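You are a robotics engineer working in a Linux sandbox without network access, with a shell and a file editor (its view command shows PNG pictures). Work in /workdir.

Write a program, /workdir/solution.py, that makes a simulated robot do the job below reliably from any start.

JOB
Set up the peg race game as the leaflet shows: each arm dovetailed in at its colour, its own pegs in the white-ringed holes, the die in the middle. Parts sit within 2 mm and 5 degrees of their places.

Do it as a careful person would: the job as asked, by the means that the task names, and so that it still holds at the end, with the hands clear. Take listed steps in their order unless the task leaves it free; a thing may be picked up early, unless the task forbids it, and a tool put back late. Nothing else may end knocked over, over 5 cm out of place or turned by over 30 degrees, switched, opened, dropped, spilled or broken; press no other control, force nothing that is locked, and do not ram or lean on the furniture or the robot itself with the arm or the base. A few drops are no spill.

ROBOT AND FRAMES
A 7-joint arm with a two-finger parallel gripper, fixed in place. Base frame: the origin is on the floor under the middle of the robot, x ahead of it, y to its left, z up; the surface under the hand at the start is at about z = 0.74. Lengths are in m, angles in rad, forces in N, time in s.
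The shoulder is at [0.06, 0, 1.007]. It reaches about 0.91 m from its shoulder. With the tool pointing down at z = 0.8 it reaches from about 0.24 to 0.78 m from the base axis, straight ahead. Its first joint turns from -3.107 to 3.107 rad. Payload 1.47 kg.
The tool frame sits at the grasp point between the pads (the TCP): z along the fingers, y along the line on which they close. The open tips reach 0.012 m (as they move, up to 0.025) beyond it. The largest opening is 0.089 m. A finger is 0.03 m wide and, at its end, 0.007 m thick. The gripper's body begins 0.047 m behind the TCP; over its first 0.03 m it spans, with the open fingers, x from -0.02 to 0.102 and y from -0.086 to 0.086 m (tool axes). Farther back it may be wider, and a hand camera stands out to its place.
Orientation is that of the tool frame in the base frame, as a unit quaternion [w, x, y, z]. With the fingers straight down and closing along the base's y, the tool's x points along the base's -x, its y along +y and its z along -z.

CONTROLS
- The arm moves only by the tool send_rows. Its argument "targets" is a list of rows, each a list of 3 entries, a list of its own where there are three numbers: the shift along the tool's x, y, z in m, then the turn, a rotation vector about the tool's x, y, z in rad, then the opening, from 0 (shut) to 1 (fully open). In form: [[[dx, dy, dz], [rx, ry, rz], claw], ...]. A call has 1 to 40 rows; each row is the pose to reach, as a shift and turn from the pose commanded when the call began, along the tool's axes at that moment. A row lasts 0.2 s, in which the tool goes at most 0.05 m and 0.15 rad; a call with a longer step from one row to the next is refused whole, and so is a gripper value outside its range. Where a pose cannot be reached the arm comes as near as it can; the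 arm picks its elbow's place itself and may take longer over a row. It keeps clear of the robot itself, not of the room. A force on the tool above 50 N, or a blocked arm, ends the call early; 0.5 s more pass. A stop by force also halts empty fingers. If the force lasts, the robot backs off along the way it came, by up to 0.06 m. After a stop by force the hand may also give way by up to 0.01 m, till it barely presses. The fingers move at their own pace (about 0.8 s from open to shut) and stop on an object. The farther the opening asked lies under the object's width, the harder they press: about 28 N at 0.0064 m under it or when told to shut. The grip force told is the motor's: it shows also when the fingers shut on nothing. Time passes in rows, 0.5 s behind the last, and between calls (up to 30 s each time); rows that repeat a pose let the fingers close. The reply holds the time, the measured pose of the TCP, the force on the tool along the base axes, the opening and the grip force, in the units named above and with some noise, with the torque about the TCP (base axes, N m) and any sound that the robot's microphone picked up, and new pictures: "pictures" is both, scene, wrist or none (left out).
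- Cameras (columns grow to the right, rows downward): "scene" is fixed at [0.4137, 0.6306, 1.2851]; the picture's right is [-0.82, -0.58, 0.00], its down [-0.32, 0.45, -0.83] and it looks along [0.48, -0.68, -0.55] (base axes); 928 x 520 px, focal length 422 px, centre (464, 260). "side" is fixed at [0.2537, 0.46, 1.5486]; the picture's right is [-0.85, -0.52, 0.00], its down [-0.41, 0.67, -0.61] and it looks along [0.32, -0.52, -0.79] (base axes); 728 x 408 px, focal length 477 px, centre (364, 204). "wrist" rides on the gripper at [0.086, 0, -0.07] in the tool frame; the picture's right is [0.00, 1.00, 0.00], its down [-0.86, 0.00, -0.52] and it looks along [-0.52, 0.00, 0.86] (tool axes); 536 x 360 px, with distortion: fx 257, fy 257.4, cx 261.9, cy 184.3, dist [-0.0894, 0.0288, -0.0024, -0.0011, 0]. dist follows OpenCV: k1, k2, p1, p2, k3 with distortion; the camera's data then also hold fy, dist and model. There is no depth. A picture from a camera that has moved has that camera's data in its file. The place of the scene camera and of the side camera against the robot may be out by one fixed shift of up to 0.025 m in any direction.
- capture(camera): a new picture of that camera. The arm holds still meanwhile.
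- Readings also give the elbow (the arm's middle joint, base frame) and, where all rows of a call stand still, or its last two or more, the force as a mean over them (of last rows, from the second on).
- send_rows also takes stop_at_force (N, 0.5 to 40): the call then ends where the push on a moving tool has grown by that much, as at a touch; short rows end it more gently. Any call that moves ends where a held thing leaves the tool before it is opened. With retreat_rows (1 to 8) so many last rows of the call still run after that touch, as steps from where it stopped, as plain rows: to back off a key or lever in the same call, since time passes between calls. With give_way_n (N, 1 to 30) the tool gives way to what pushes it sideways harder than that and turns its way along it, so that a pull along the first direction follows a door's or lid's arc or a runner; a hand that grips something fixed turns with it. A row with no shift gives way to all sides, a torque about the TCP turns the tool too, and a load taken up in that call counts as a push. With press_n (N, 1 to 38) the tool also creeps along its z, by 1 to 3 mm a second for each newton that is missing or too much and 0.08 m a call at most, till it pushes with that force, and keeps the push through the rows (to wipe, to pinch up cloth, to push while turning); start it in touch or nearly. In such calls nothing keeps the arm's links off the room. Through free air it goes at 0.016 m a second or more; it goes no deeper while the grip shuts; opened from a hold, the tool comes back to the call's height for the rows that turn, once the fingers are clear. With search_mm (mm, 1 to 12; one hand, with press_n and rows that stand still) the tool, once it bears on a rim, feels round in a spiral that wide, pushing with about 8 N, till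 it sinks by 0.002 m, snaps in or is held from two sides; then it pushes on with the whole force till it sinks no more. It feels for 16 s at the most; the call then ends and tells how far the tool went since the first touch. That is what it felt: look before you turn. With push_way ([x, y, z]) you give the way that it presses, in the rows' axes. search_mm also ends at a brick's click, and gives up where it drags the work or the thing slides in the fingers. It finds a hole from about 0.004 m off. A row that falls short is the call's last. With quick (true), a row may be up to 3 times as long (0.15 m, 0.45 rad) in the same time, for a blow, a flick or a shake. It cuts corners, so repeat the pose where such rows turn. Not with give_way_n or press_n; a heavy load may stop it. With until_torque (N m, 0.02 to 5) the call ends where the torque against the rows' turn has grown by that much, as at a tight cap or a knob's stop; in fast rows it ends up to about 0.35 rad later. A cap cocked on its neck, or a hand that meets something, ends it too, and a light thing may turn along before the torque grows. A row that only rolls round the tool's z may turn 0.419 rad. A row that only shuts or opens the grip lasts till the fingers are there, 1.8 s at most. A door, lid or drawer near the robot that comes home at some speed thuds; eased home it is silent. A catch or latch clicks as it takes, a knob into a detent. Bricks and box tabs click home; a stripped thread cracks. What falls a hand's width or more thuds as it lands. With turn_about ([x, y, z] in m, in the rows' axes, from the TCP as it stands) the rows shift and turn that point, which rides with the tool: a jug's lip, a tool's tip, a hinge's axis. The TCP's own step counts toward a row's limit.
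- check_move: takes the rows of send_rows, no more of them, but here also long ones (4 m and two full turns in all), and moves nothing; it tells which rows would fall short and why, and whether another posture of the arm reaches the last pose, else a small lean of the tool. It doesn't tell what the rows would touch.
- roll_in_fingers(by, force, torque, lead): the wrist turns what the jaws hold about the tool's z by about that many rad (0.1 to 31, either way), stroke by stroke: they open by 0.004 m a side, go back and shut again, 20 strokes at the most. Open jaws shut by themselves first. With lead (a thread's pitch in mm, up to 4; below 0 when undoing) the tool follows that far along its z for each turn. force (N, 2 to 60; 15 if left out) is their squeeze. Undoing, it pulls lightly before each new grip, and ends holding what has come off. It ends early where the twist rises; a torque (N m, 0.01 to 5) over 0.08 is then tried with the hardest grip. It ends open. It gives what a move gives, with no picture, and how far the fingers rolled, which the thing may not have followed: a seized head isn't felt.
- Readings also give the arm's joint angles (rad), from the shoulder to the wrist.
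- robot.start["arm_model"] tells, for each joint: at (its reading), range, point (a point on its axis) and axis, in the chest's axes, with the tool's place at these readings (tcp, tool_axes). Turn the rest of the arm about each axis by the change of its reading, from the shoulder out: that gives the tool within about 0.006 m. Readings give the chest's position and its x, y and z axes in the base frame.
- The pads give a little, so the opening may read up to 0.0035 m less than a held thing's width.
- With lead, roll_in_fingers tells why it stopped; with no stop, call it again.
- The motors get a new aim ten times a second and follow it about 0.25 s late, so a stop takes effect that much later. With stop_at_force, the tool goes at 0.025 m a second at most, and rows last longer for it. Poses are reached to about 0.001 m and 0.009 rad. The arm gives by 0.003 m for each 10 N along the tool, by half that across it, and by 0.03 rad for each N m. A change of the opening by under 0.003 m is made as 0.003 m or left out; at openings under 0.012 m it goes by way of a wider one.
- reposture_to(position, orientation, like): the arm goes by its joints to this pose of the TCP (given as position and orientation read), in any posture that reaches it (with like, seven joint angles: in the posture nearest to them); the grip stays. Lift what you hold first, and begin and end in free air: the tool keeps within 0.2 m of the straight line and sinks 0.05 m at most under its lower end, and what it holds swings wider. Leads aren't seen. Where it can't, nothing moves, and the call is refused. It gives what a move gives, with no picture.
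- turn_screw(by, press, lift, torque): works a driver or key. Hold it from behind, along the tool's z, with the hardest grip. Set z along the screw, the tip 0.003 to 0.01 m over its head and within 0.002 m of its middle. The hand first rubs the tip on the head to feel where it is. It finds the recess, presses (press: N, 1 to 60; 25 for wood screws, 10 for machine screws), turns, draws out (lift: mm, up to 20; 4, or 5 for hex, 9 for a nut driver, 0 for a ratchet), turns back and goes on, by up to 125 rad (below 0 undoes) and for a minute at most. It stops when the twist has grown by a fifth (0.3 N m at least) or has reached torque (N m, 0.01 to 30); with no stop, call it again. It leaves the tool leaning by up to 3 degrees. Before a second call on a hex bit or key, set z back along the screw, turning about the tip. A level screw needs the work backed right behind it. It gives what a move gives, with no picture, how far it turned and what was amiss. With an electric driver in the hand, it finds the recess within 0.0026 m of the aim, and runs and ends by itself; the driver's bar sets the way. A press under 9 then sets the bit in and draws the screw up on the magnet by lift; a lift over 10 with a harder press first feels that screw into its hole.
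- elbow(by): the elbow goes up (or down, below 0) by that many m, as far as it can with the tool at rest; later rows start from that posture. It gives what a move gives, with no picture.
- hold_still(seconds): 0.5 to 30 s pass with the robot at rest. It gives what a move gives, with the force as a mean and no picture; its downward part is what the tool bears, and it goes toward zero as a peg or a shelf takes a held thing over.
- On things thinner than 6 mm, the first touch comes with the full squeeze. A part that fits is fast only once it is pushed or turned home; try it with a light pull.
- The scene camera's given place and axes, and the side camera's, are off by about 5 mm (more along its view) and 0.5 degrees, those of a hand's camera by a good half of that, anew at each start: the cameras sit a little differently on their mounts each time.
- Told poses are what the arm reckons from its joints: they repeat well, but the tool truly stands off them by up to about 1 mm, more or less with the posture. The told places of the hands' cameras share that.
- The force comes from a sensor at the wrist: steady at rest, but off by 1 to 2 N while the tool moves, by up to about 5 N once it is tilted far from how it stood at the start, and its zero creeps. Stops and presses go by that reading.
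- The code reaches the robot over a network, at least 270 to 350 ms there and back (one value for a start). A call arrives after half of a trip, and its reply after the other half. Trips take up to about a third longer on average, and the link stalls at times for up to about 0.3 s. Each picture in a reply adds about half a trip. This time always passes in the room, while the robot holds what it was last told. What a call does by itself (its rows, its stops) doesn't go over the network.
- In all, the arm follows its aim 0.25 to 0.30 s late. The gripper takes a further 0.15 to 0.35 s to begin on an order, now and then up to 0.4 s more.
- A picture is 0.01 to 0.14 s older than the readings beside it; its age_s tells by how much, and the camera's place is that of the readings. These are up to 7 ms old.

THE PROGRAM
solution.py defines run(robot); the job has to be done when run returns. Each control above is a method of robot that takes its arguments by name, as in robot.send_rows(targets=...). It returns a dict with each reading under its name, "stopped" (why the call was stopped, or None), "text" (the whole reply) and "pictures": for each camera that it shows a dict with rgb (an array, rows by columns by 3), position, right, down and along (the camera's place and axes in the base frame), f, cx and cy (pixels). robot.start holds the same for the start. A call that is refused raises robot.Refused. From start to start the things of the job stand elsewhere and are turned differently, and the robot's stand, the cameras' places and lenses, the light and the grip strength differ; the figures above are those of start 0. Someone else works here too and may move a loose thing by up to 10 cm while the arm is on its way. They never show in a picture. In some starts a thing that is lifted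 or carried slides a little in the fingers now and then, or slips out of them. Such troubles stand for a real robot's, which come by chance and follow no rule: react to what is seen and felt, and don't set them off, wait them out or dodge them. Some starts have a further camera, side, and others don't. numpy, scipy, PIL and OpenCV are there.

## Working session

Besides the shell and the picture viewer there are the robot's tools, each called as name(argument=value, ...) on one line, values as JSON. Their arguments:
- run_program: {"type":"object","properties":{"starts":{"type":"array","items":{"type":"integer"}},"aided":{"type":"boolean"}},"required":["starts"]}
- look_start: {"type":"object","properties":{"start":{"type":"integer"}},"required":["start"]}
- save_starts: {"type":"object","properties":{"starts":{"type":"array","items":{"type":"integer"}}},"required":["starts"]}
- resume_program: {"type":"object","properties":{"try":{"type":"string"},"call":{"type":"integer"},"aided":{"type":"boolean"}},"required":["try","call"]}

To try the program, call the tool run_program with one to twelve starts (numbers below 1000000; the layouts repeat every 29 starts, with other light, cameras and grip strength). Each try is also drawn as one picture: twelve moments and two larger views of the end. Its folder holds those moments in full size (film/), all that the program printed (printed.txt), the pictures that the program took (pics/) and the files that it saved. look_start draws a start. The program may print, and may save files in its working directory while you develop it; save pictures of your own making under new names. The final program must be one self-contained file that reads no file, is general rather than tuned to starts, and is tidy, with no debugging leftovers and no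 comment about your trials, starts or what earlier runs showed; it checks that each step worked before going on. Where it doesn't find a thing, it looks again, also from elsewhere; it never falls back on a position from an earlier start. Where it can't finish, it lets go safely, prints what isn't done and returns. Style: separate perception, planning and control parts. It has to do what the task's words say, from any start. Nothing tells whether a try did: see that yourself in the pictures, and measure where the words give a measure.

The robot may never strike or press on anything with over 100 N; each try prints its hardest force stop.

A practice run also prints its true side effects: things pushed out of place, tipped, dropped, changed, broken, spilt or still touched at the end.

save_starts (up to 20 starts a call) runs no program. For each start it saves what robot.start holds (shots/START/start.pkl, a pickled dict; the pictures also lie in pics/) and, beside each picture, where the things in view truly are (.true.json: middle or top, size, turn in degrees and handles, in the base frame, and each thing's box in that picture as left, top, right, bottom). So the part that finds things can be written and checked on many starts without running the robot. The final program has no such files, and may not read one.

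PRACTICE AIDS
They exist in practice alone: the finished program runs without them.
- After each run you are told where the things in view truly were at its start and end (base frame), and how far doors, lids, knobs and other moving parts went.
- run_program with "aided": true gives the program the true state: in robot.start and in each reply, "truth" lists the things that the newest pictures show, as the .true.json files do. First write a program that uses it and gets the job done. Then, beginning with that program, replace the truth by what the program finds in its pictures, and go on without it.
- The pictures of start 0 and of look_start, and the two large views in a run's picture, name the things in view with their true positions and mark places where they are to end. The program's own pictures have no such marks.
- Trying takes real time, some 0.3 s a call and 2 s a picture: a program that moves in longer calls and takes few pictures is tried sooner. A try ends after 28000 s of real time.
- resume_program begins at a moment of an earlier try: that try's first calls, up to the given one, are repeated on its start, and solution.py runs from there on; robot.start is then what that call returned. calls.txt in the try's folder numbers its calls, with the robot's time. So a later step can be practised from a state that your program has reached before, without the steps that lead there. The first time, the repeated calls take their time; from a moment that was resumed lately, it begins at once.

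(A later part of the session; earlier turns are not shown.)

```bash
cd /workdir && cat src/35_scene.py src/37_close.py
```

```text
# =============================================================================
# Perception: the whole table
# =============================================================================

CELL = 0.0025
MAP_ORIGIN, MAP_SHAPE = np.array([-0.35, -1.05]), (560, 840)
CLUTTER_HEIGHT = 0.05               # taken for whatever is neither bare table nor a known thing


def cells(points):
    index = np.clip(np.round((points[..., :2] - MAP_ORIGIN) / CELL).astype(int), 0, np.array(MAP_SHAPE) - 1)
    return index[..., 0], index[..., 1]


@lru_cache
def map_points():
    xs, ys = (MAP_ORIGIN[k] + CELL * np.arange(MAP_SHAPE[k]) for k in (0, 1))
    return grid(xs, ys, (TABLE,)).reshape(*MAP_SHAPE, 3)


def footprint(hull, margin=0.0):
    mask = np.zeros(MAP_SHAPE, np.uint8)
    corners = np.round((hull[:, 1::-1] - MAP_ORIGIN[::-1]) / CELL * 16).astype(np.int32)
    cv2.fillConvexPoly(mask, cv2.convexHull(corners), 1, shift=4)
    return (cv2.dilate(mask, disc(round(margin / CELL))) if margin else mask).astype(bool)


def distance_from(mask):
    return cv2.distanceTransform((~mask).astype(np.uint8), cv2.DIST_L2, 5) * CELL


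def opened(mask, radius):
    return cv2.morphologyEx(mask.astype(np.uint8), cv2.MORPH_OPEN, disc(radius)).astype(bool)


def seen_table(views, things):
    """Where some picture shows bare table, the table in shade, or something that is none of the known things."""
    bare, shaded, covered = np.zeros((3, *MAP_SHAPE), bool)
    for view in views:
        (x0, x1), (y0, y1) = cells(view.pose.p + np.array([[-0.5] * 3, [0.5] * 3]))
        window = np.s_[x0:x1, y0:y1]
        labels = view.labels_at(map_points()[window])
        known = view.read(view.cover([thing.hull for thing in things], 5), view.project(map_points()[window]), True)
        bare[window] |= np.isin(labels, (BARE, WOOD))
        shaded[window] |= labels == OTHER
        covered[window] |= (labels != HIDDEN) & ~known
    return opened(bare, 1), shaded, covered


def peg_in_hole(arm, index, views):
    """The peg of an arm's colour that stands in one of its ringed holes, at the height at which it shows."""
    hole = arm.pose(circle(0.0015, 6, HOLES[index]))
    near = [view for view in views if np.linalg.norm(view.pose.p - hole[0]) < 0.5 and view.sees(hole) == 1]
    found = np.concatenate([view.labels_at(hole) for view in near] or [[HIDDEN]])
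    ring = np.concatenate([view.labels_at(arm.pose(circle(0.0066, 16, HOLES[index]))) for view in near] or [[HIDDEN]])
    if 0.3 * np.mean(found == LABEL[arm.colour]) + np.mean(ring == LABEL[arm.colour]) - np.mean(ring == WHITE) < 0.28:
        return None
    return Thing("peg", arm.pose @ ringed_place(index), arm.colour, 1.0, True)


class Scene:
    """The things on the table, and the table's bare and cluttered parts, from one round of pictures."""

    def __init__(self, views, leaflet=None):
        for view in views:
            view.screen_by(None)
        self.leaflet = find_leaflet(views) or leaflet
        for view in views:
            view.screen_by(self.leaflet)
        self.hub = find_hub(views)
        self.arms = {colour: arm for colour in COLOURS if (arm := find_arm(colour, views, self.hub))}
        self.blocks = [block for block in find_blocks(views) if block.score > 0.75
                       and not (self.leaflet and self.leaflet.pose.local(block.middle)[0] > 0.12)]
        self.pegs = [peg for arm in self.arms.values() for index in RINGED
                     if (peg := peg_in_hole(arm, index, views))]
        spotter = Spotter(views, self.flats, list(self.pegs))
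        for colour in COLOURS:
            self.pegs += spotter.pegs(colour)[:2 - sum(peg.colour == colour for peg in self.pegs)]
        self.die = die_in_pocket(self.hub, views) or spotter.die()
        for arm in self.arms.values():
            arm.home = self.is_home(arm)
        self._map(views)

    def _map(self, views):
        bare, shaded, covered = seen_table(views, self.things)
        within_reach = np.hypot(*map_points()[..., :2].transpose(2, 0, 1)) < 1.05
        _, _, largest = max(blobs(bare & within_reach, 1), key=lambda blob: blob[0], default=(0, 0, within_reach))
        self.table = footprint(map_points()[largest][::7])
        self.inside = distance_from(~self.table)
        doubtful = ~bare & (self.inside > 0.01)
        for thing in self.obstacles:
            doubtful &= ~footprint(thing.hull, 0.015)
        self.doubtful = opened(doubtful, 2)
        clutter = opened(doubtful & covered & ~shaded, 2)
        self.fixed_heights = np.where(clutter, TABLE + CLUTTER_HEIGHT, TABLE).astype(np.float32)
        if self.leaflet:
            self.fixed_heights[self.leaflet.pose.local(map_points())[..., 0] > WALL_BEHIND] = 2.0

    @property
    def flats(self):
        return [self.hub] * bool(self.hub) + list(self.arms.values()) + self.blocks

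    @property
    def things(self):
        return self.flats + self.pegs + [self.die] * bool(self.die)

    @property
    def obstacles(self):
        return self.things + [self.leaflet] * bool(self.leaflet)

    @property
    def bearing(self):
        """Heading of the middle of the job."""
        return heading(sum((thing.middle for thing in self.things), np.zeros(3)))

    def heights(self, without=()):
        """Map of how high things stand."""
        heights = self.fixed_heights.copy()
        for thing in self.obstacles:
            if thing not in without:
                hull = thing.hull
                for part in ((hull[:8], hull[8:]) if thing.kind == "arm" else (hull,)):
                    mask = footprint(part)
                    heights[mask] = np.maximum(heights[mask], part[:, 2].max())
        return heights

    def clearance(self, without=()):
        """Map of how far the nearest thing is."""
        return distance_from(self.doubtful | (self.heights(without) > TABLE + 0.001))

    def receiver(self, thing):
        """The part that a thing goes into."""
        return self.arms.get(thing.colour) if thing.kind == "peg" else self.hub

    def places(self, thing):
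        """The poses in the game that are open to a thing."""
        receiver = self.receiver(thing)
        if receiver is None:
            return []
        if thing.kind == "arm":
            return [receiver.pose @ socket(thing.colour)]
        if thing.kind == "die":
            return [receiver.pose @ Frame.flat(0, 0, 2 * DIE_HALF - POCKET_DEPTH, k * np.pi / 2) for k in range(4)]
        holes = [receiver.pose @ ringed_place(index) for index in RINGED]
        return [hole for hole in holes
                if all(peg is thing or np.linalg.norm((peg.pose.p - hole.p)[:2]) > 0.006 for peg in self.pegs)]

    def place_of(self, thing):
        """A name for the place in the game that a part is in."""
        return thing.name, thing.kind == "peg" and bool(self.receiver(thing).pose.local(thing.pose.p)[1] > 0)

    def is_home(self, arm):
        """An arm that is level with the hub and this near its place can only be in the dovetail."""
        return any(off < 0.005 and turned < 0.1 for off, turned in map(arm.pose.gap, self.places(arm)))

    def in_the_way(self, thing):
        """The loose parts that lie on a thing's places, or close beside them."""
        taken = [footprint(place(HULLS[thing.kind]), 0.012) for place in self.places(thing)]
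        return [other for other in self.loose(*STEPS)
                if other is not thing and any((footprint(other.hull) & mask).any() for mask in taken)]

    def update(self, thing, pose):
        """Takes a new pose for a thing; what is joined to it goes along."""
        joined = [other for other in self.things if other.home or other is self.hub]
        change = pose @ thing.pose.inverse
        for other in (joined if thing in joined else [thing]):
            other.pose = change @ other.pose

    def missing(self, kinds=("hub", *STEPS)):
        wanted = [("hub", None), ("die", None)] + [(kind, c) for kind in ("arm", "peg", "peg") for c in COLOURS]
        absent = Counter(wanted) - Counter((thing.kind, thing.colour) for thing in self.things)
        return [Thing(kind, None, colour).name for kind, colour in absent.elements() if kind in kinds]

    def loose(self, *kinds):
        return [thing for thing in self.things if thing.kind in kinds and not thing.home]

    def undone(self, kinds=STEPS):
        return ([f"{name} not found" for name in self.missing(["hub", *kinds])]
                + [f"{thing.name} not in its place" for thing in self.loose(*kinds)])

    def strangers(self, view, about):
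        """Tells whether a picture shows a painted part near a point that the scene does not account for."""
        heights = cv2.dilate(self.heights(), disc(3))
        rows, columns = np.nonzero(np.isin(view.labels, PAINTS)[::3, ::3])
        if not len(rows):
            return False
        pixels = 3.0 * np.c_[columns, rows]
        ground = view.on_plane(pixels, TABLE)
        odd = (np.linalg.norm(ground - about, axis=1) < 0.12) & (self.inside[cells(ground)] > 0.015)
        for z in span(TABLE + 0.002, TABLE + 0.05, 0.008):
            odd &= heights[cells(view.pose.p + (ground - view.pose.p) * (view.pose.p[2] - z) / (view.pose.p[2] - TABLE))] < z
        return 9 * odd.sum() / view.scale(about) ** 2 > 1.2e-4


def die_in_pocket(hub, views):
    """The die, if its white top shows over the hub's pocket."""
    if hub is None:
        return None
    die = Thing("die", hub.pose @ Frame((0, 0, 2 * DIE_HALF - POCKET_DEPTH)), home=True)
    top = die.pose(grid(*[span(-0.007, 0.007, 0.002)] * 2))
    shares = [view.share(top, WHITE)[0] for view in seeing(views, die.middle) if view.sees(top) > 0.7]
    die.score = np.median(shares) if shares else 0.0
    return die if die.score > 0.4 else None


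# =============================================================================
# Perception: close looks
# =============================================================================

def resting(thing, view):
    """Fit of a hub or arm: flat on the table, unless it clearly is propped up on something."""
    flat = fit(replace(thing, pose=Frame.flat(*thing.pose.p[:2], TOP, thing.pose.yaw)), [view], FLAT)
    if flat.count >= 45 and flat.share > 0.85:
        return flat
    free = fit(thing, [view], FREE, (0.0035, 0.003, 0.002, 0.001), sway=0.4)
    clear = free.count > max(80, 1.15 * flat.count) and free.share > 0.85
    return free if clear and replace(thing, pose=free.pose).propped else flat


def best_fitting(thing, fits):
    best = max(fits, key=lambda result: result.count * result.share, default=None)
    return replace(thing, pose=best.pose, score=best.share) if best and best.count >= 45 and best.share > 0.7 else None


def starting_poses(thing, view):
    """A hub or arm as it is known, and as a picture's colours place it within a centimetre or so."""
    steps = span(-0.012, 0.012, 0.004)
    guesses = np.insert(grid(steps, steps, span(-0.16, 0.16, 0.08)), 2, 0, 1) + (*thing.pose.p, thing.pose.yaw)
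    coarse = search(thing.kind, thing.colour, guesses, 0.004, 0.08, [view])
    return [thing, coarse] if coarse.score > 0.6 else []


def sightings(things, views):
    """Index and edge matches of each hub or arm in each picture that shows it well."""
    for index, thing in enumerate(things):
        for view in views:
            if np.linalg.norm(thing.middle - view.pose.p) < 0.5:
                fits = [fit(guess, [view], FLAT) for guess in starting_poses(thing, view)]
                best = max(fits, key=lambda result: result.count, default=None)
                if best and best.count >= 50 and best.share > 0.6:
                    yield index, best.matches[0]


def calibrate(camera, things, views):
    """Finds how the camera truly sits on the hand, from parts seen flat on the table from several sides.

    Returns the views that bear the result out.
    """
    def poses(x):
        return [thing.pose.moved(x[6 + 3 * k:9 + 3 * k] @ FLAT) for k, thing in enumerate(things)]

    def misfits(x):
        placed = poses(x)
        return [m.errors(placed[k], m.view.mounted(x[:6])) for k, m in seen]

    for _ in range(3):
        seen = list(sightings(things, views))
        solved = least_squares(lambda x: np.concatenate(misfits(x) + [x[:3] / 0.002, x[3:6] / 0.004, x[6:] / 0.05]),
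                               np.r_[camera.mount, np.zeros(3 * len(things))],
                               loss="soft_l1", f_scale=0.5, x_scale=1e-3, max_nfev=25).x
        agreeing = {m.view for (_, m), errors in zip(seen, misfits(solved)) if np.median(np.abs(errors)) < 0.7}
        camera.mount = solved[:6]
        for thing, pose in zip(things, poses(solved)):
            thing.pose = pose
        for view in views:
            view.pose = view.mounted(camera.mount)
    return agreeing


def refind(thing, view, scene):
    """A thing as a close picture shows it, if it is within a centimetre or so of where it was."""
    if thing.kind in ("hub", "arm"):
        return best_fitting(thing, [resting(guess, view) for guess in starting_poses(thing, view)])
    others = [other for other in scene.pegs if other.home and other is not thing]
    spotter = Spotter([view], scene.flats, others)
    if thing.kind == "die":
        guesses = [replace(thing, pose=thing.pose.moved(np.r_[x, y, 0, 0, 0, yaw]))
                   for x, y, yaw in grid((0, -0.003, 0.003), (0, -0.003, 0.003), (0, -0.2, 0.2))]
        found = spotter.refine(max(guesses, key=spotter.score), FLAT, (0.003, 0.002, 0.001, 0.0007))
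    else:
        guesses = [replace(thing, pose=thing.pose.moved(np.r_[shift, 0, 0, 0]))
                   for shift in grid((0, -0.004, 0.004), (0, -0.004, 0.004))]
        found = spotter.refine(max(guesses, key=spotter.score), SLIDE, (0.003, 0.002, 0.001, 0.0007))
    if thing.lying:
        found = spotter.by_stem(found, (*span(-0.48, 0.48, 0.12), np.pi))
        if found.pose.R[:, 2] @ thing.pose.R[:, 2] < 0:
            return None
    return found if found.score > 0.6 and np.linalg.norm(found.middle - thing.middle) < 0.015 else None


def still_there(thing, view, scene):
    """Glare and the fingers may hide a thing's marks: it has gone only if it shows elsewhere, or the table does."""
    seen = not thing.propped and refind(thing, view, scene)
    if seen:
        return np.linalg.norm(seen.middle - thing.middle) < 0.004
    top = thing.hull[thing.hull[:, 2] > thing.middle[2] - 0.001]
    return view.share(0.75 * top + 0.25 * thing.middle, BARE)[0] < 0.35


def nearest_peg(peg, views, scene):
    """The nearest peg of its colour, standing or lying, that close pictures show and that is not a known other."""
    others = [other for other in scene.pegs if other is not peg]
    found = [seen for seen in Spotter(views, scene.flats, [other for other in others if other.home]).pegs(peg.colour)
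             if seen.score > 0.62 and np.linalg.norm(seen.middle - peg.middle) < 0.12
             and all(np.linalg.norm((seen.middle - other.middle)[:2]) > 0.012 for other in others)]
    return min(found, key=lambda seen: np.linalg.norm(seen.middle - peg.middle), default=None)


def seated(thing, views, scene):
    """A part at its place in the game, marked as home if it is all the way in. None if it is not there."""
    if thing.kind == "arm":
        found = best_fitting(thing, [resting(thing, view) for view in views])
        return found and replace(found, home=scene.is_home(found))
    if thing.kind == "die":
        return die_in_pocket(scene.hub, views)
    arm = scene.receiver(thing)
    index = min(RINGED, key=lambda k: np.linalg.norm(arm.pose(HOLES[k]) - thing.pose.p))
    return peg_in_hole(arm, index, views)


@dataclass(eq=False)
class Held(Thing):
    """A thing in the fingers. Its pose is in the tool frame."""
    origin: Thing = None

    @classmethod
    def of(cls, thing, tool):
        """Shutting fingers centre a thing between them and lay its sides along the pads."""
        pose = tool.inverse @ thing.pose
        tcp = pose.inverse.p
        pivot = pose({"hub": tcp, "arm": tcp * (1, 0, 1), "peg": (0, 0, 0.027), "die": (0, 0, 0)}[thing.kind])
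        if thing.kind == "peg":
            axis = pose.R[:, 2]
            twist = np.cross(axis, unit(axis * (1, 0, 1)))
        else:
            normal = pose.R[:, np.abs(pose.R[1]).argmax()]
            twist = np.cross(normal * np.sign(normal[1]), (0, 1, 0))
        squared = Frame(pivot * (1, 0, 1), turn(twist)) @ Frame(-pivot) @ pose
        return cls(thing.kind, squared, thing.colour, origin=thing)

    def refit(self, view):
        """Follows an arm's slide between the pads, and leaves the held thing out of the picture."""
        if self.kind == "arm":
            poses = (view.tool @ self.pose.moved(np.r_[0, 0, slide, 0, 0, 0]) for slide in (0.0, 0.005, 0.009))
            result = max((fit(Thing("arm", pose, self.colour), [view], FREE, (0.0035, 0.003, 0.002, 0.001, 0.0007))
                          for pose in poses), key=lambda result: result.count)
            trace("held", self.name, (view.tool.inverse @ result.pose).p * 1000 - self.pose.p * 1000, np.degrees(result.pose.gap(view.tool @ self.pose)[1]), result.count, result.share)
            if result.count >= 40 and result.share > 0.7:
                self.pose = view.tool.inverse @ result.pose
        slack = 0.001 if self.kind == "arm" else 0.008
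        view.hide(view.tool(np.vstack([self.hull + shift for shift in grid((-slack, slack), (0,), (0, slack))])))
```

```bash
cd /workdir && cat src/40_plan.py src/50_control.py
```

```text
# =============================================================================
# Planning
# =============================================================================

SHOULDER = np.array([0.06, 0.0, 1.007])
UPPER_ARM, FOREARM, FOREARM_KINK = 0.2977, 0.351, 0.2225
WRIST_OFFSET, FLANGE_BEHIND = 0.076, 0.247
CRUISE = TABLE + 0.058              # for the lowest point of the hand and of what it carries
MOST_LEAN = 1.23                    # beyond this the wrist comes down on the table
RELEASE = 0.007                     # how much the fingers open to let go
CROWN = {"arm": (0.004, 0, 0), "peg": (0, 0, PEG_LENGTH), "die": (0, 0, 0)}
WIDTH = {"hub": HUB_HALF - SOCKET_NECK, "arm": 2 * ARM_HALF, "peg": 0.0146, "die": 2 * DIE_HALF}


def flange_of(stance):
    return stance.p - FLANGE_BEHIND * stance.R[:, 2]


def posture(stance):
    """With the elbow up: the span from shoulder to wrist, the wrist's bend down or aside, and its roll."""
    along, flange = stance.R[:, 2], flange_of(stance)
    offset, bend = toward(heading(flange - SHOULDER)), 1.0
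    for _ in range(3):
        line = flange - WRIST_OFFSET * offset - SHOULDER
        reach, out = np.linalg.norm(line), toward(heading(line))
        sag = np.arccos(np.clip((reach ** 2 + FOREARM ** 2 - UPPER_ARM ** 2) / (2 * reach * FOREARM), -1, 1))
        pitch = np.arcsin(line[2] / reach) - sag - FOREARM_KINK
        forearm = out * np.cos(pitch) + UP * np.sin(pitch)
        offset = unit(forearm - along * (forearm @ along))
        if bend > 0:
            bend = along @ (out * np.sin(pitch) - UP * np.cos(pitch)) + 0.45 * abs(along @ np.cross(UP, out))
    roll = np.arctan2(offset @ stance.R[:, 1], offset @ stance.R[:, 0])
    return reach, bend, stance.winding + wrap(roll - stance.winding)


def strain(stance):
    """How awkward a stance is for the arm: 0 when at ease, infinite when out of reach.

    A wrist that is stretched straight tends to flip over and then runs into its stops.
    """
    reach, bend, roll = posture(stance)
    if not 0.15 < reach < 0.646 or abs(roll) > 2.75 or bend < 0.1:
        return np.inf
    return (25 * max(0.0, reach - 0.57) + 15 * max(0.0, 0.25 - reach) + 5 * max(0.0, 0.35 - bend)
            + 0.1 * abs(roll) + 1.5 * max(0.0, abs(roll) - 2.0))


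def eased(make, lean):
    """The stance made for this lean, or for as much of it as leaves the wrist well bent."""
    stances = [make(share * lean) for share in span(1, 0, 0.1)]
    return next((stance for stance in stances if posture(stance)[1] > 0.2), stances[-1])


def surface(boxes, step):
    parts = []
    for low, high in boxes:
        points = grid(*(span(a, b, step) for a, b in zip(low, high)))
        parts.append(points[(np.isclose(points, low) | np.isclose(points, high)).any(1)])
    return np.vstack(parts)


@lru_cache
def hand_points(opening):
    return surface(finger_boxes(opening), 0.006), surface(body_boxes(opening), 0.01)


class Room:
    """Tells whether the hand fits in among the things."""

    def __init__(self, scene, without=()):
        self.leaflet = scene.leaflet
        heights = scene.heights([*without, scene.leaflet])
        self.snug, self.roomy = cv2.dilate(heights, disc(1)), cv2.dilate(heights, disc(3))

    def from_leaflet(self, points):
        if self.leaflet is None:
            return np.inf
        q = self.leaflet.pose.local(points)
        return np.max([q @ LEAFLET_FRONT, np.abs(q[:, 1]) - LEAFLET_HALF, q[:, 2] - LEAFLET_HEIGHT], 0).min()

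    def fits(self, stance, opening, roomy=False):
        fingers, body = (stance.frame(points) for points in hand_points(round(opening, 3)))
        return bool((fingers[:, 2] > (self.roomy if roomy else self.snug)[cells(fingers)] + 0.001).all()
                    and (body[:, 2] > self.roomy[cells(body)] + (0.012 if roomy else 0.005)).all()
                    and self.from_leaflet(fingers) > (0.01 if roomy else 0.004)
                    and self.from_leaflet(body) > (0.018 if roomy else 0.006))

    def burden(self, stance, opening):
        """The strain of a stance, and more where it is a close fit."""
        cost = strain(stance)
        if cost < np.inf and not self.fits(stance, opening, roomy=True):
            cost += 1.2 if self.fits(stance, opening) else np.inf
        return cost


def lowest(stance, opening, carried=()):
    points = np.vstack([*hand_points(round(opening, 3)), *carried])
    return stance.p[2] + (points @ stance.R[2]).min()


def cruising(stance, opening, carried=()):
    return stance.raised(max(0.0, CRUISE - lowest(stance, opening, carried)))


def arc(start, goal):
    """Stances on a way round the robot's base."""
    (r0, r1), (a0, a1) = zip(*[(np.hypot(*s.p[:2]), heading(s.p)) for s in (start, goal)])
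    count = max(abs(a1 - a0) / 0.3, abs(r1 - r0) / 0.12, abs(goal.lean - start.lean) / 0.3,
                abs(goal.winding - start.winding) / 0.6, 1)
    stances = []
    for share in span(0, 1, 1 / count)[1:-1]:
        s = start.blend(goal, share)
        p = toward(a0 + share * (a1 - a0)) * (r0 + share * (r1 - r0)) + s.p[2] * UP
        stances.append(eased(partial(Stance, p, s.side), s.lean))
    return stances + [goal]


def route(room, start, goal, opening, carried=()):
    """Up, across and down to the goal, drawing in where the leaflet is in the way. None if there is no way."""
    def drawn_in(stance):
        return stance.shifted(-toward(heading(stance.p)) * max(0.0, np.hypot(*stance.p[:2]) - 0.58))

    first, last = cruising(start, opening, carried), cruising(goal, opening, carried)
    for stops in ((last,), (drawn_in(last), last), (drawn_in(first), last), (drawn_in(first), drawn_in(last), last)):
        way = [first]
        for stop in stops:
            way += [cruising(stance, opening, carried) for stance in arc(way[-1], stop)]
        between = (a.blend(b, share) for a, b in zip(way, way[1:])
                   for share in span(0, 1, 0.025 / (0.025 + np.linalg.norm(b.p - a.p) + 0.1 * abs(b.side - a.side))))
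        if all(room.fits(stance, opening) for stance in between):
            return way + [goal]
    return None


def facing(point, side, lean, carried=(), nearest=0.14):
    """A stance that shows a point in the clear half of the picture, from as near as is safe."""
    def make(lean):
        for distance in span(nearest, 0.3, 0.01):
            stance = stance_with(point, CAMERA_AT + distance * np.array([-0.2, 0.0, 0.98]), side, lean)
            if lowest(stance, 0.03, carried) >= CRUISE - 0.008:
                break
        return stance

    return eased(make, float(np.clip(lean, -0.1, 0.9)))


@lru_cache
def pad_point(width, lean, rise):
    """In the tool frame, the middle of the level line across a pad at a height over its lowest corner."""
    pad = grid(span(-FINGER_HALF, FINGER_HALF, 0.0005), (0,), finger_tip(width) - span(0, 0.035, 0.0005))
    height = pad @ Stance(UP, 0.0, lean).R[2]
    return pad[np.abs(height - height.min() - rise) < 0.00026].mean(0)


@dataclass(eq=False)
class Grasp:
    """A way to hold a thing: the tool's pose in the thing's own frame, and how far the fingers open."""
    tool: Frame
    opening: float
    cost: float

    def stance(self, pose, side=None):
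        return Stance.near(pose @ self.tool, side)


def grasps(thing):
    """All ways of holding a thing, with what speaks against each."""
    width, pose = WIDTH[thing.kind], thing.flattened
    pad = partial(pad_point, width)
    # Rows: point of the thing, the point between the pads that goes on it, side, lean, cost.
    if thing.kind == "hub":
        ways = [(socket(colour)((0.001, sign * (HUB_HALF + SOCKET_NECK) / 2, -0.007)), pad(0.0, 0.007),
                 (pose @ socket(colour)).yaw + flip, 0.0, 0.0)
                for colour in COLOURS for sign in (1, -1) for flip in (0, np.pi)]
    elif thing.kind == "arm":
        ways = [((x, 0, -0.007), pad(lean, 0.008), pose.yaw + flip, lean, 3 * abs(lean) + 25 * abs(x - 0.034))
                for lean in (0.0, 0.25, -0.25, 0.5) for x in (0.034, 0.02, 0.047, 0.06, 0.072) for flip in (0, np.pi)]
    elif thing.kind == "die":
        ways = [((0, 0, -0.003), pad(lean, 0.0055), pose.yaw + k * np.pi / 2, lean, 2 * lean)
                for lean in (0.0, 0.3, 0.55, 0.75) for k in range(4)]
    elif not thing.lying:
        ways = [((0, 0, 0.029), pad(lean, 0.013), heading(pose.p) + winding, lean, 2 * lean)
                for lean in (0.0, 0.15, 0.3, 0.55, 0.75, 0.95) for winding in span(-2.4, 2.4, 0.3)]
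        ways += [((0, 0, 0.028), (0.007, 0, finger_tip(width) - 0.005), heading(pose.p) + winding, lean, 3 + lean)
                 for lean in (1.05, 1.2) for winding in span(-1.5, 1.5, 0.025)]
    else:
        ways = [((0, 0, along), pad(lean, 0.0055), heading(pose.R[:, 2]) + flip + skew, lean,
                 0.5 * abs(lean) + 4 * abs(skew) + 300 * abs(along - 0.023))
                for lean in (-0.5, -0.42, -0.2, 0.0, 0.3, 0.55, 0.8, 0.95, 1.12, 1.22) for flip in (0, np.pi)
                for along in (0.023, 0.019, 0.027, 0.016) for skew in (0.0, 0.5, -0.5) if not skew or 0 <= lean < 1]
    found = []
    for point, in_tool, side, lean, cost in ways:
        tool = pose.inverse @ stance_with(pose(point), in_tool, side, lean).frame
        skewed = thing.lying and abs(tool.R[2, 1]) > 0.2
        cost += 8 * abs((thing.pose @ tool).R[2, 1])
        found += [Grasp(tool, width + room + 0.012 * skewed, cost + extra) for room, extra in ((0.013, 0), (0.007, 1))]
    return found


@dataclass(eq=False)
class Move:
    """One thing taken from where it is to a goal."""
    thing: Thing
    grasp: Grasp
    goal: Frame


def spins(pose):
    """A peg may stand at any turn about its own axis."""
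    return [pose @ Frame(R=turn_z(angle)) for angle in np.arange(16) * np.pi / 8]


def placings(scene, room, kind, tool, goals):
    """Costs of the goals to which a thing can be brought, given the tool's pose in its frame; the best first."""
    rated = []
    for goal in goals:
        stance = Stance.near(goal @ tool)
        if -0.6 < stance.lean < MOST_LEAN and abs((goal @ tool).R[2, 1]) < 0.1:
            overhang = max(0.0, 0.06 - scene.inside[cells(goal.p - 0.07 * toward(stance.side))])
            rated.append((room.burden(stance, WIDTH[kind] + RELEASE) + 25 * overhang, goal))
    return sorted((pair for pair in rated if pair[0] < np.inf), key=lambda pair: pair[0])


def moves(scene, thing, goals):
    """The moves that are within reach and free of knocks, the best first."""
    room = Room(scene, without=[thing])
    takes = [(grasp.cost + room.burden(grasp.stance(thing.pose), grasp.opening), grasp) for grasp in grasps(thing)]
    options = []
    for cost, grasp in sorted((take for take in takes if take[0] < np.inf), key=lambda take: take[0]):
        options += [(cost + more, Move(thing, grasp, goal))
                    for more, goal in placings(scene, room, thing.kind, grasp.tool, goals)[:2]]
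        if len(options) >= 40:
            break
    return [move for _, move in sorted(options, key=lambda option: option[0])]


def pressing(scene, thing):
    """The easiest stance in which one shut finger's end rests on a part's top. None if there is no room."""
    room, point = Room(scene, without=[thing]), thing.pose(CROWN[thing.kind])
    stances = [stance_with(point, (0, 0.0035, finger_tip(0.0)), heading(point) + winding, 0.0)
               for winding in span(-2.4, 2.4, 0.3)]
    return min((stance for stance in stances if room.fits(stance.raised(0.002), 0.0)), key=strain, default=None)


def arm_area(colour):
    """Points under an arm in its place, and under the fingers that put it there, in the hub's frame."""
    body = grid(span(0.004, ARM_LENGTH, 0.012), span(-ARM_HALF, ARM_HALF, 0.013))
    fingers = grid((0.014, 0.03, 0.046), (-0.041, 0.041))
    return socket(colour)(body), socket(colour)(fingers)


def site_ratings(scene, places, yaws):
    """How well the game could be built with the hub at each place and yaw: below 0 where it can't."""
    game = [thing for thing in scene.things if thing.home or thing is scene.hub]
    free = scene.clearance(without=game)
    hub = grid(span(-HUB_HALF, HUB_HALF, 0.015), span(-HUB_HALF, HUB_HALF, 0.015))
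    bodies, fingers = (np.vstack(parts) for parts in zip(*map(arm_area, COLOURS)))
    c, s = np.cos(yaws)[:, None], np.sin(yaws)[:, None]

    def placed(points):
        x, y = points[:, 0], points[:, 1]
        return places[:, None, :2] + np.stack([c * x - s * y, s * x + c * y], -1)

    solid = placed(np.vstack([hub, bodies]))
    clearance = np.minimum(free[cells(solid)].min(1), free[cells(placed(fingers))].min(1) + 0.004)
    edge = scene.inside[cells(solid)].min(1)
    radius = np.linalg.norm(solid - SHOULDER[:2], axis=-1)
    possible = (clearance > 0.01) & (edge > 0.012) & (radius.min(1) > 0.19) & (radius.max(1) < 0.68)
    rating = (np.minimum(clearance, 0.06) + 0.7 * np.minimum(edge, 0.06) + 0.6 * np.minimum(radius.min(1), 0.28)
              - 0.3 * np.maximum(radius.max(1), 0.52) - 0.02 * np.abs(np.arctan2(places[:, 1], places[:, 0]) - scene.bearing))
    return np.where(possible, 1 + rating, -1)


def best_site(scene):
    polar = grid(span(0.3, 0.66, 0.012), scene.bearing + span(-1.1, 1.1, 0.03), np.arange(9) * np.pi / 18)
    places = np.c_[polar[:, 0] * np.cos(polar[:, 1]), polar[:, 0] * np.sin(polar[:, 1]), 0 * polar[:, 0] + TOP]
    ratings = site_ratings(scene, places, polar[:, 2])
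    best = ratings.argmax()
    return Frame.flat(*places[best], polar[best, 2]) if ratings[best] > 0 else None


def free_spots(scene, thing):
    """Points of the bare table, in easy reach and clear of the game, at which to put a thing down."""
    free = np.minimum(scene.clearance(without=[thing]), scene.inside - 0.04)
    if scene.hub and thing is not scene.hub:
        free = np.minimum(free, np.linalg.norm((map_points() - scene.hub.middle)[..., :2], axis=-1) - 0.14)
    radius = np.linalg.norm(map_points()[..., :2], axis=-1)
    rating = (np.minimum(free, 0.11) - 0.3 * np.abs(radius - 0.5)
              - 0.06 * np.linalg.norm(map_points() - thing.middle, axis=-1))
    rating[(free < (0.065 if thing.kind in ("hub", "arm") else 0.03)) | (radius < 0.3) | (radius > 0.68)] = -np.inf
    spots = []
    while len(spots) < 3 and rating.max() > -np.inf:
        spots.append(map_points()[np.unravel_index(rating.argmax(), MAP_SHAPE)])
        rating[np.linalg.norm(map_points() - spots[-1], axis=-1) < 0.07] = -np.inf
    return spots


def table_poses(scene, thing, lying=False):
    """Poses for a thing on free spots."""
    spots = free_spots(scene, thing)
    if lying:
        return [lying_peg(spot, heading(spot) + angle) for spot in spots for angle in (1.3, -1.3, 0.9, -0.9, 1.8, -1.8)]
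    if thing.kind == "peg":
        return [pose for spot in spots for pose in spins(Frame(spot))]
    foot = thing.pose.local(thing.middle) * (1, 1, 0) + UP * HULLS[thing.kind][:, 2].min()
    return [Frame.flat(*spot, yaw) @ Frame(-foot) for spot in spots for yaw in np.arange(8) * np.pi / 4]


# =============================================================================
# Control
# =============================================================================

class Hand:
    """Moves the tool between stances and works the fingers.

    Rows count from the commanded pose, which the robot does not tell, so aim keeps track of it.
    """

    def __init__(self, robot):
        self.robot = robot
        self.reply = robot.start
        self.claw = min(1.0, robot.start["opening"] / FULL_OPEN)
        self.aim = self.measured
        self.stance = Stance.near(self.aim, heading(self.aim.p) - self.joints[6])

    @property
    def measured(self):
        w, x, y, z = self.reply["orientation"]
        return Frame(self.reply["position"], Rotation.from_quat([x, y, z, w]).as_matrix())

    @property
    def joints(self):
        return np.array(self.reply["joint angles"], float)

    @property
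    def opening(self):
        return self.reply["opening"]

    @property
    def width(self):
        """The widest that the fingers will be during the next move."""
        return max(self.opening, self.claw * FULL_OPEN)

    @property
    def tangled(self):
        """The upper arm has twisted round, or the wrist has flipped over."""
        return abs(self.joints[2]) > 1.3 or abs(self.joints[4]) > 2.0 or self.joints[5] < 0

    def _rows(self, path):
        """Shifts and turns from the commanded pose. A turn goes on past half a circle rather than jumping back."""
        rows, last = [], np.zeros(3)
        for stance in path:
            short = Rotation.from_matrix(self.aim.R.T @ stance.R).as_rotvec()
            long = short - 2 * np.pi * unit(short)
            last = short if np.linalg.norm(short - last) <= np.linalg.norm(long - last) else long
            rows.append([self.aim.local(stance.p).tolist(), last.tolist(), float(self.claw)])
        return rows

    def _send(self, path, **options):
        self.reply = self.robot.send_rows(targets=self._rows(path), **options)
        measured = self.measured
        off, turned = path[-1].frame.gap(measured)
        arrived = not self.reply["stopped"] and off < 0.006 and turned < 0.04
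        if arrived:
            drift = 0.25 * (measured.p - path[-1].p) * ("stop_at_force" not in options)
            self.stance, self.aim = path[-1], path[-1].shifted(drift).frame
            return True
        way = [a.blend(b, share) for a, b in zip([self.stance] + path, path) for share in span(0, 1, 0.05)]
        self.stance = min(way, key=lambda stance: np.dot(stance.frame.gap(measured), (1, 0.1)))
        self.aim = self.stance.frame
        off, turned = self.aim.gap(measured)
        if off > 0.003 or turned > 0.03:
            self.stance, self.aim = Stance.near(measured, self.stance.side), measured
        return False

    def lift_elbow(self):
        """On its way round the base the arm lets its elbow drift to one side; this brings it back up."""
        across = np.cross(UP, toward(heading(flange_of(self.stance) - SHOULDER)))
        if abs((np.array(self.reply["elbow"]) - SHOULDER) @ across) > 0.07:
            with suppress(self.robot.Refused):
                before = self.measured
                self.reply = self.robot.elbow(by=0.3)
                trace("elbow", self.joints, (self.measured.p - before.p) * 1000, self.reply["t"])

    def move(self, *goals, speed=0.2, touch=None, look=False):
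        """Goes through the stances on straight lines. Tells whether it got there."""
        path, last = [], self.stance
        for goal in goals:
            rows = max(np.linalg.norm(goal.p - last.p) / (0.2 * speed),
                       np.hypot(goal.side - last.side, goal.lean - last.lean) / 0.135, 1)
            path += [last.blend(goal, share) for share in span(0, 1, 1 / rows)[1:]]
            last = goal
        path += [last] * (2 if look else 0)
        options = {"stop_at_force": touch} if touch else {}
        while path:
            swing = [abs(heading(stance.p) - heading(self.aim.p)) for stance in path[:40]]
            count = next((k for k, stance in enumerate(path[1:40], 1)
                          if self.aim.gap(stance.frame)[1] > 2.4 or swing[k] > 0.8), 40)
            part, path = path[:count], path[count:]
            if max(swing) > 0.15:
                self.lift_elbow()
            if not self._send(part, **options, **({"pictures": "wrist"} if look and not path else {})):
                return False
        return True

    def settle(self, stance, point):
        """Comes down to a stance, and again with a corrected aim till a point of the tool is truly there.

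        The joints move in small steps, so each arrival is off by a different fraction of a millimetre.
        """
        aim = stance
        for _ in range(5):
            if not self.move(aim.raised(0.004), aim, speed=0.04):
                return False
            miss = (self.measured(point) - stance.frame(point)) * (1, 1, 0)
            if np.linalg.norm(miss) < 0.0005:
                break
            aim = aim.shifted(-0.4 * miss)
        return True

    def reaches(self, path):
        """Asks the robot whether it could go along a path from where it is."""
        stride = -(-len(path) // 38)
        try:
            answer = self.robot.check_move(targets=self._rows(path[::-stride][::-1]))
        except self.robot.Refused:
            return True
        return "fall short" not in answer["text"]

    def set_opening(self, opening):
        """The next move takes the fingers to this opening on its way."""
        self.claw = float(np.clip(opening / FULL_OPEN, 0, 1))

    def grip(self, opening):
        self.set_opening(opening)
        self._send([self.stance])
        return self.opening

    def unwind(self, stance):
        """Goes to a stance by the joints, with the elbow up and the wrist straight."""
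        x, y, z, w = Rotation.from_matrix(stance.R).as_quat().tolist()
        like = [heading(stance.p), -0.4, 0.0, 2.5, 0.0, 0.8, -stance.winding]
        try:
            self.reply = self.robot.reposture_to(position=stance.p.tolist(), orientation=[w, x, y, z], like=like)
        except self.robot.Refused:
            return self.move(*arc(self.stance, stance))
        self.stance, self.aim = stance, stance.frame
        if self.aim.gap(self.measured)[0] > 0.004:
            self.stance, self.aim = Stance.near(self.measured, stance.side), self.measured
        return not self.reply["stopped"]
```

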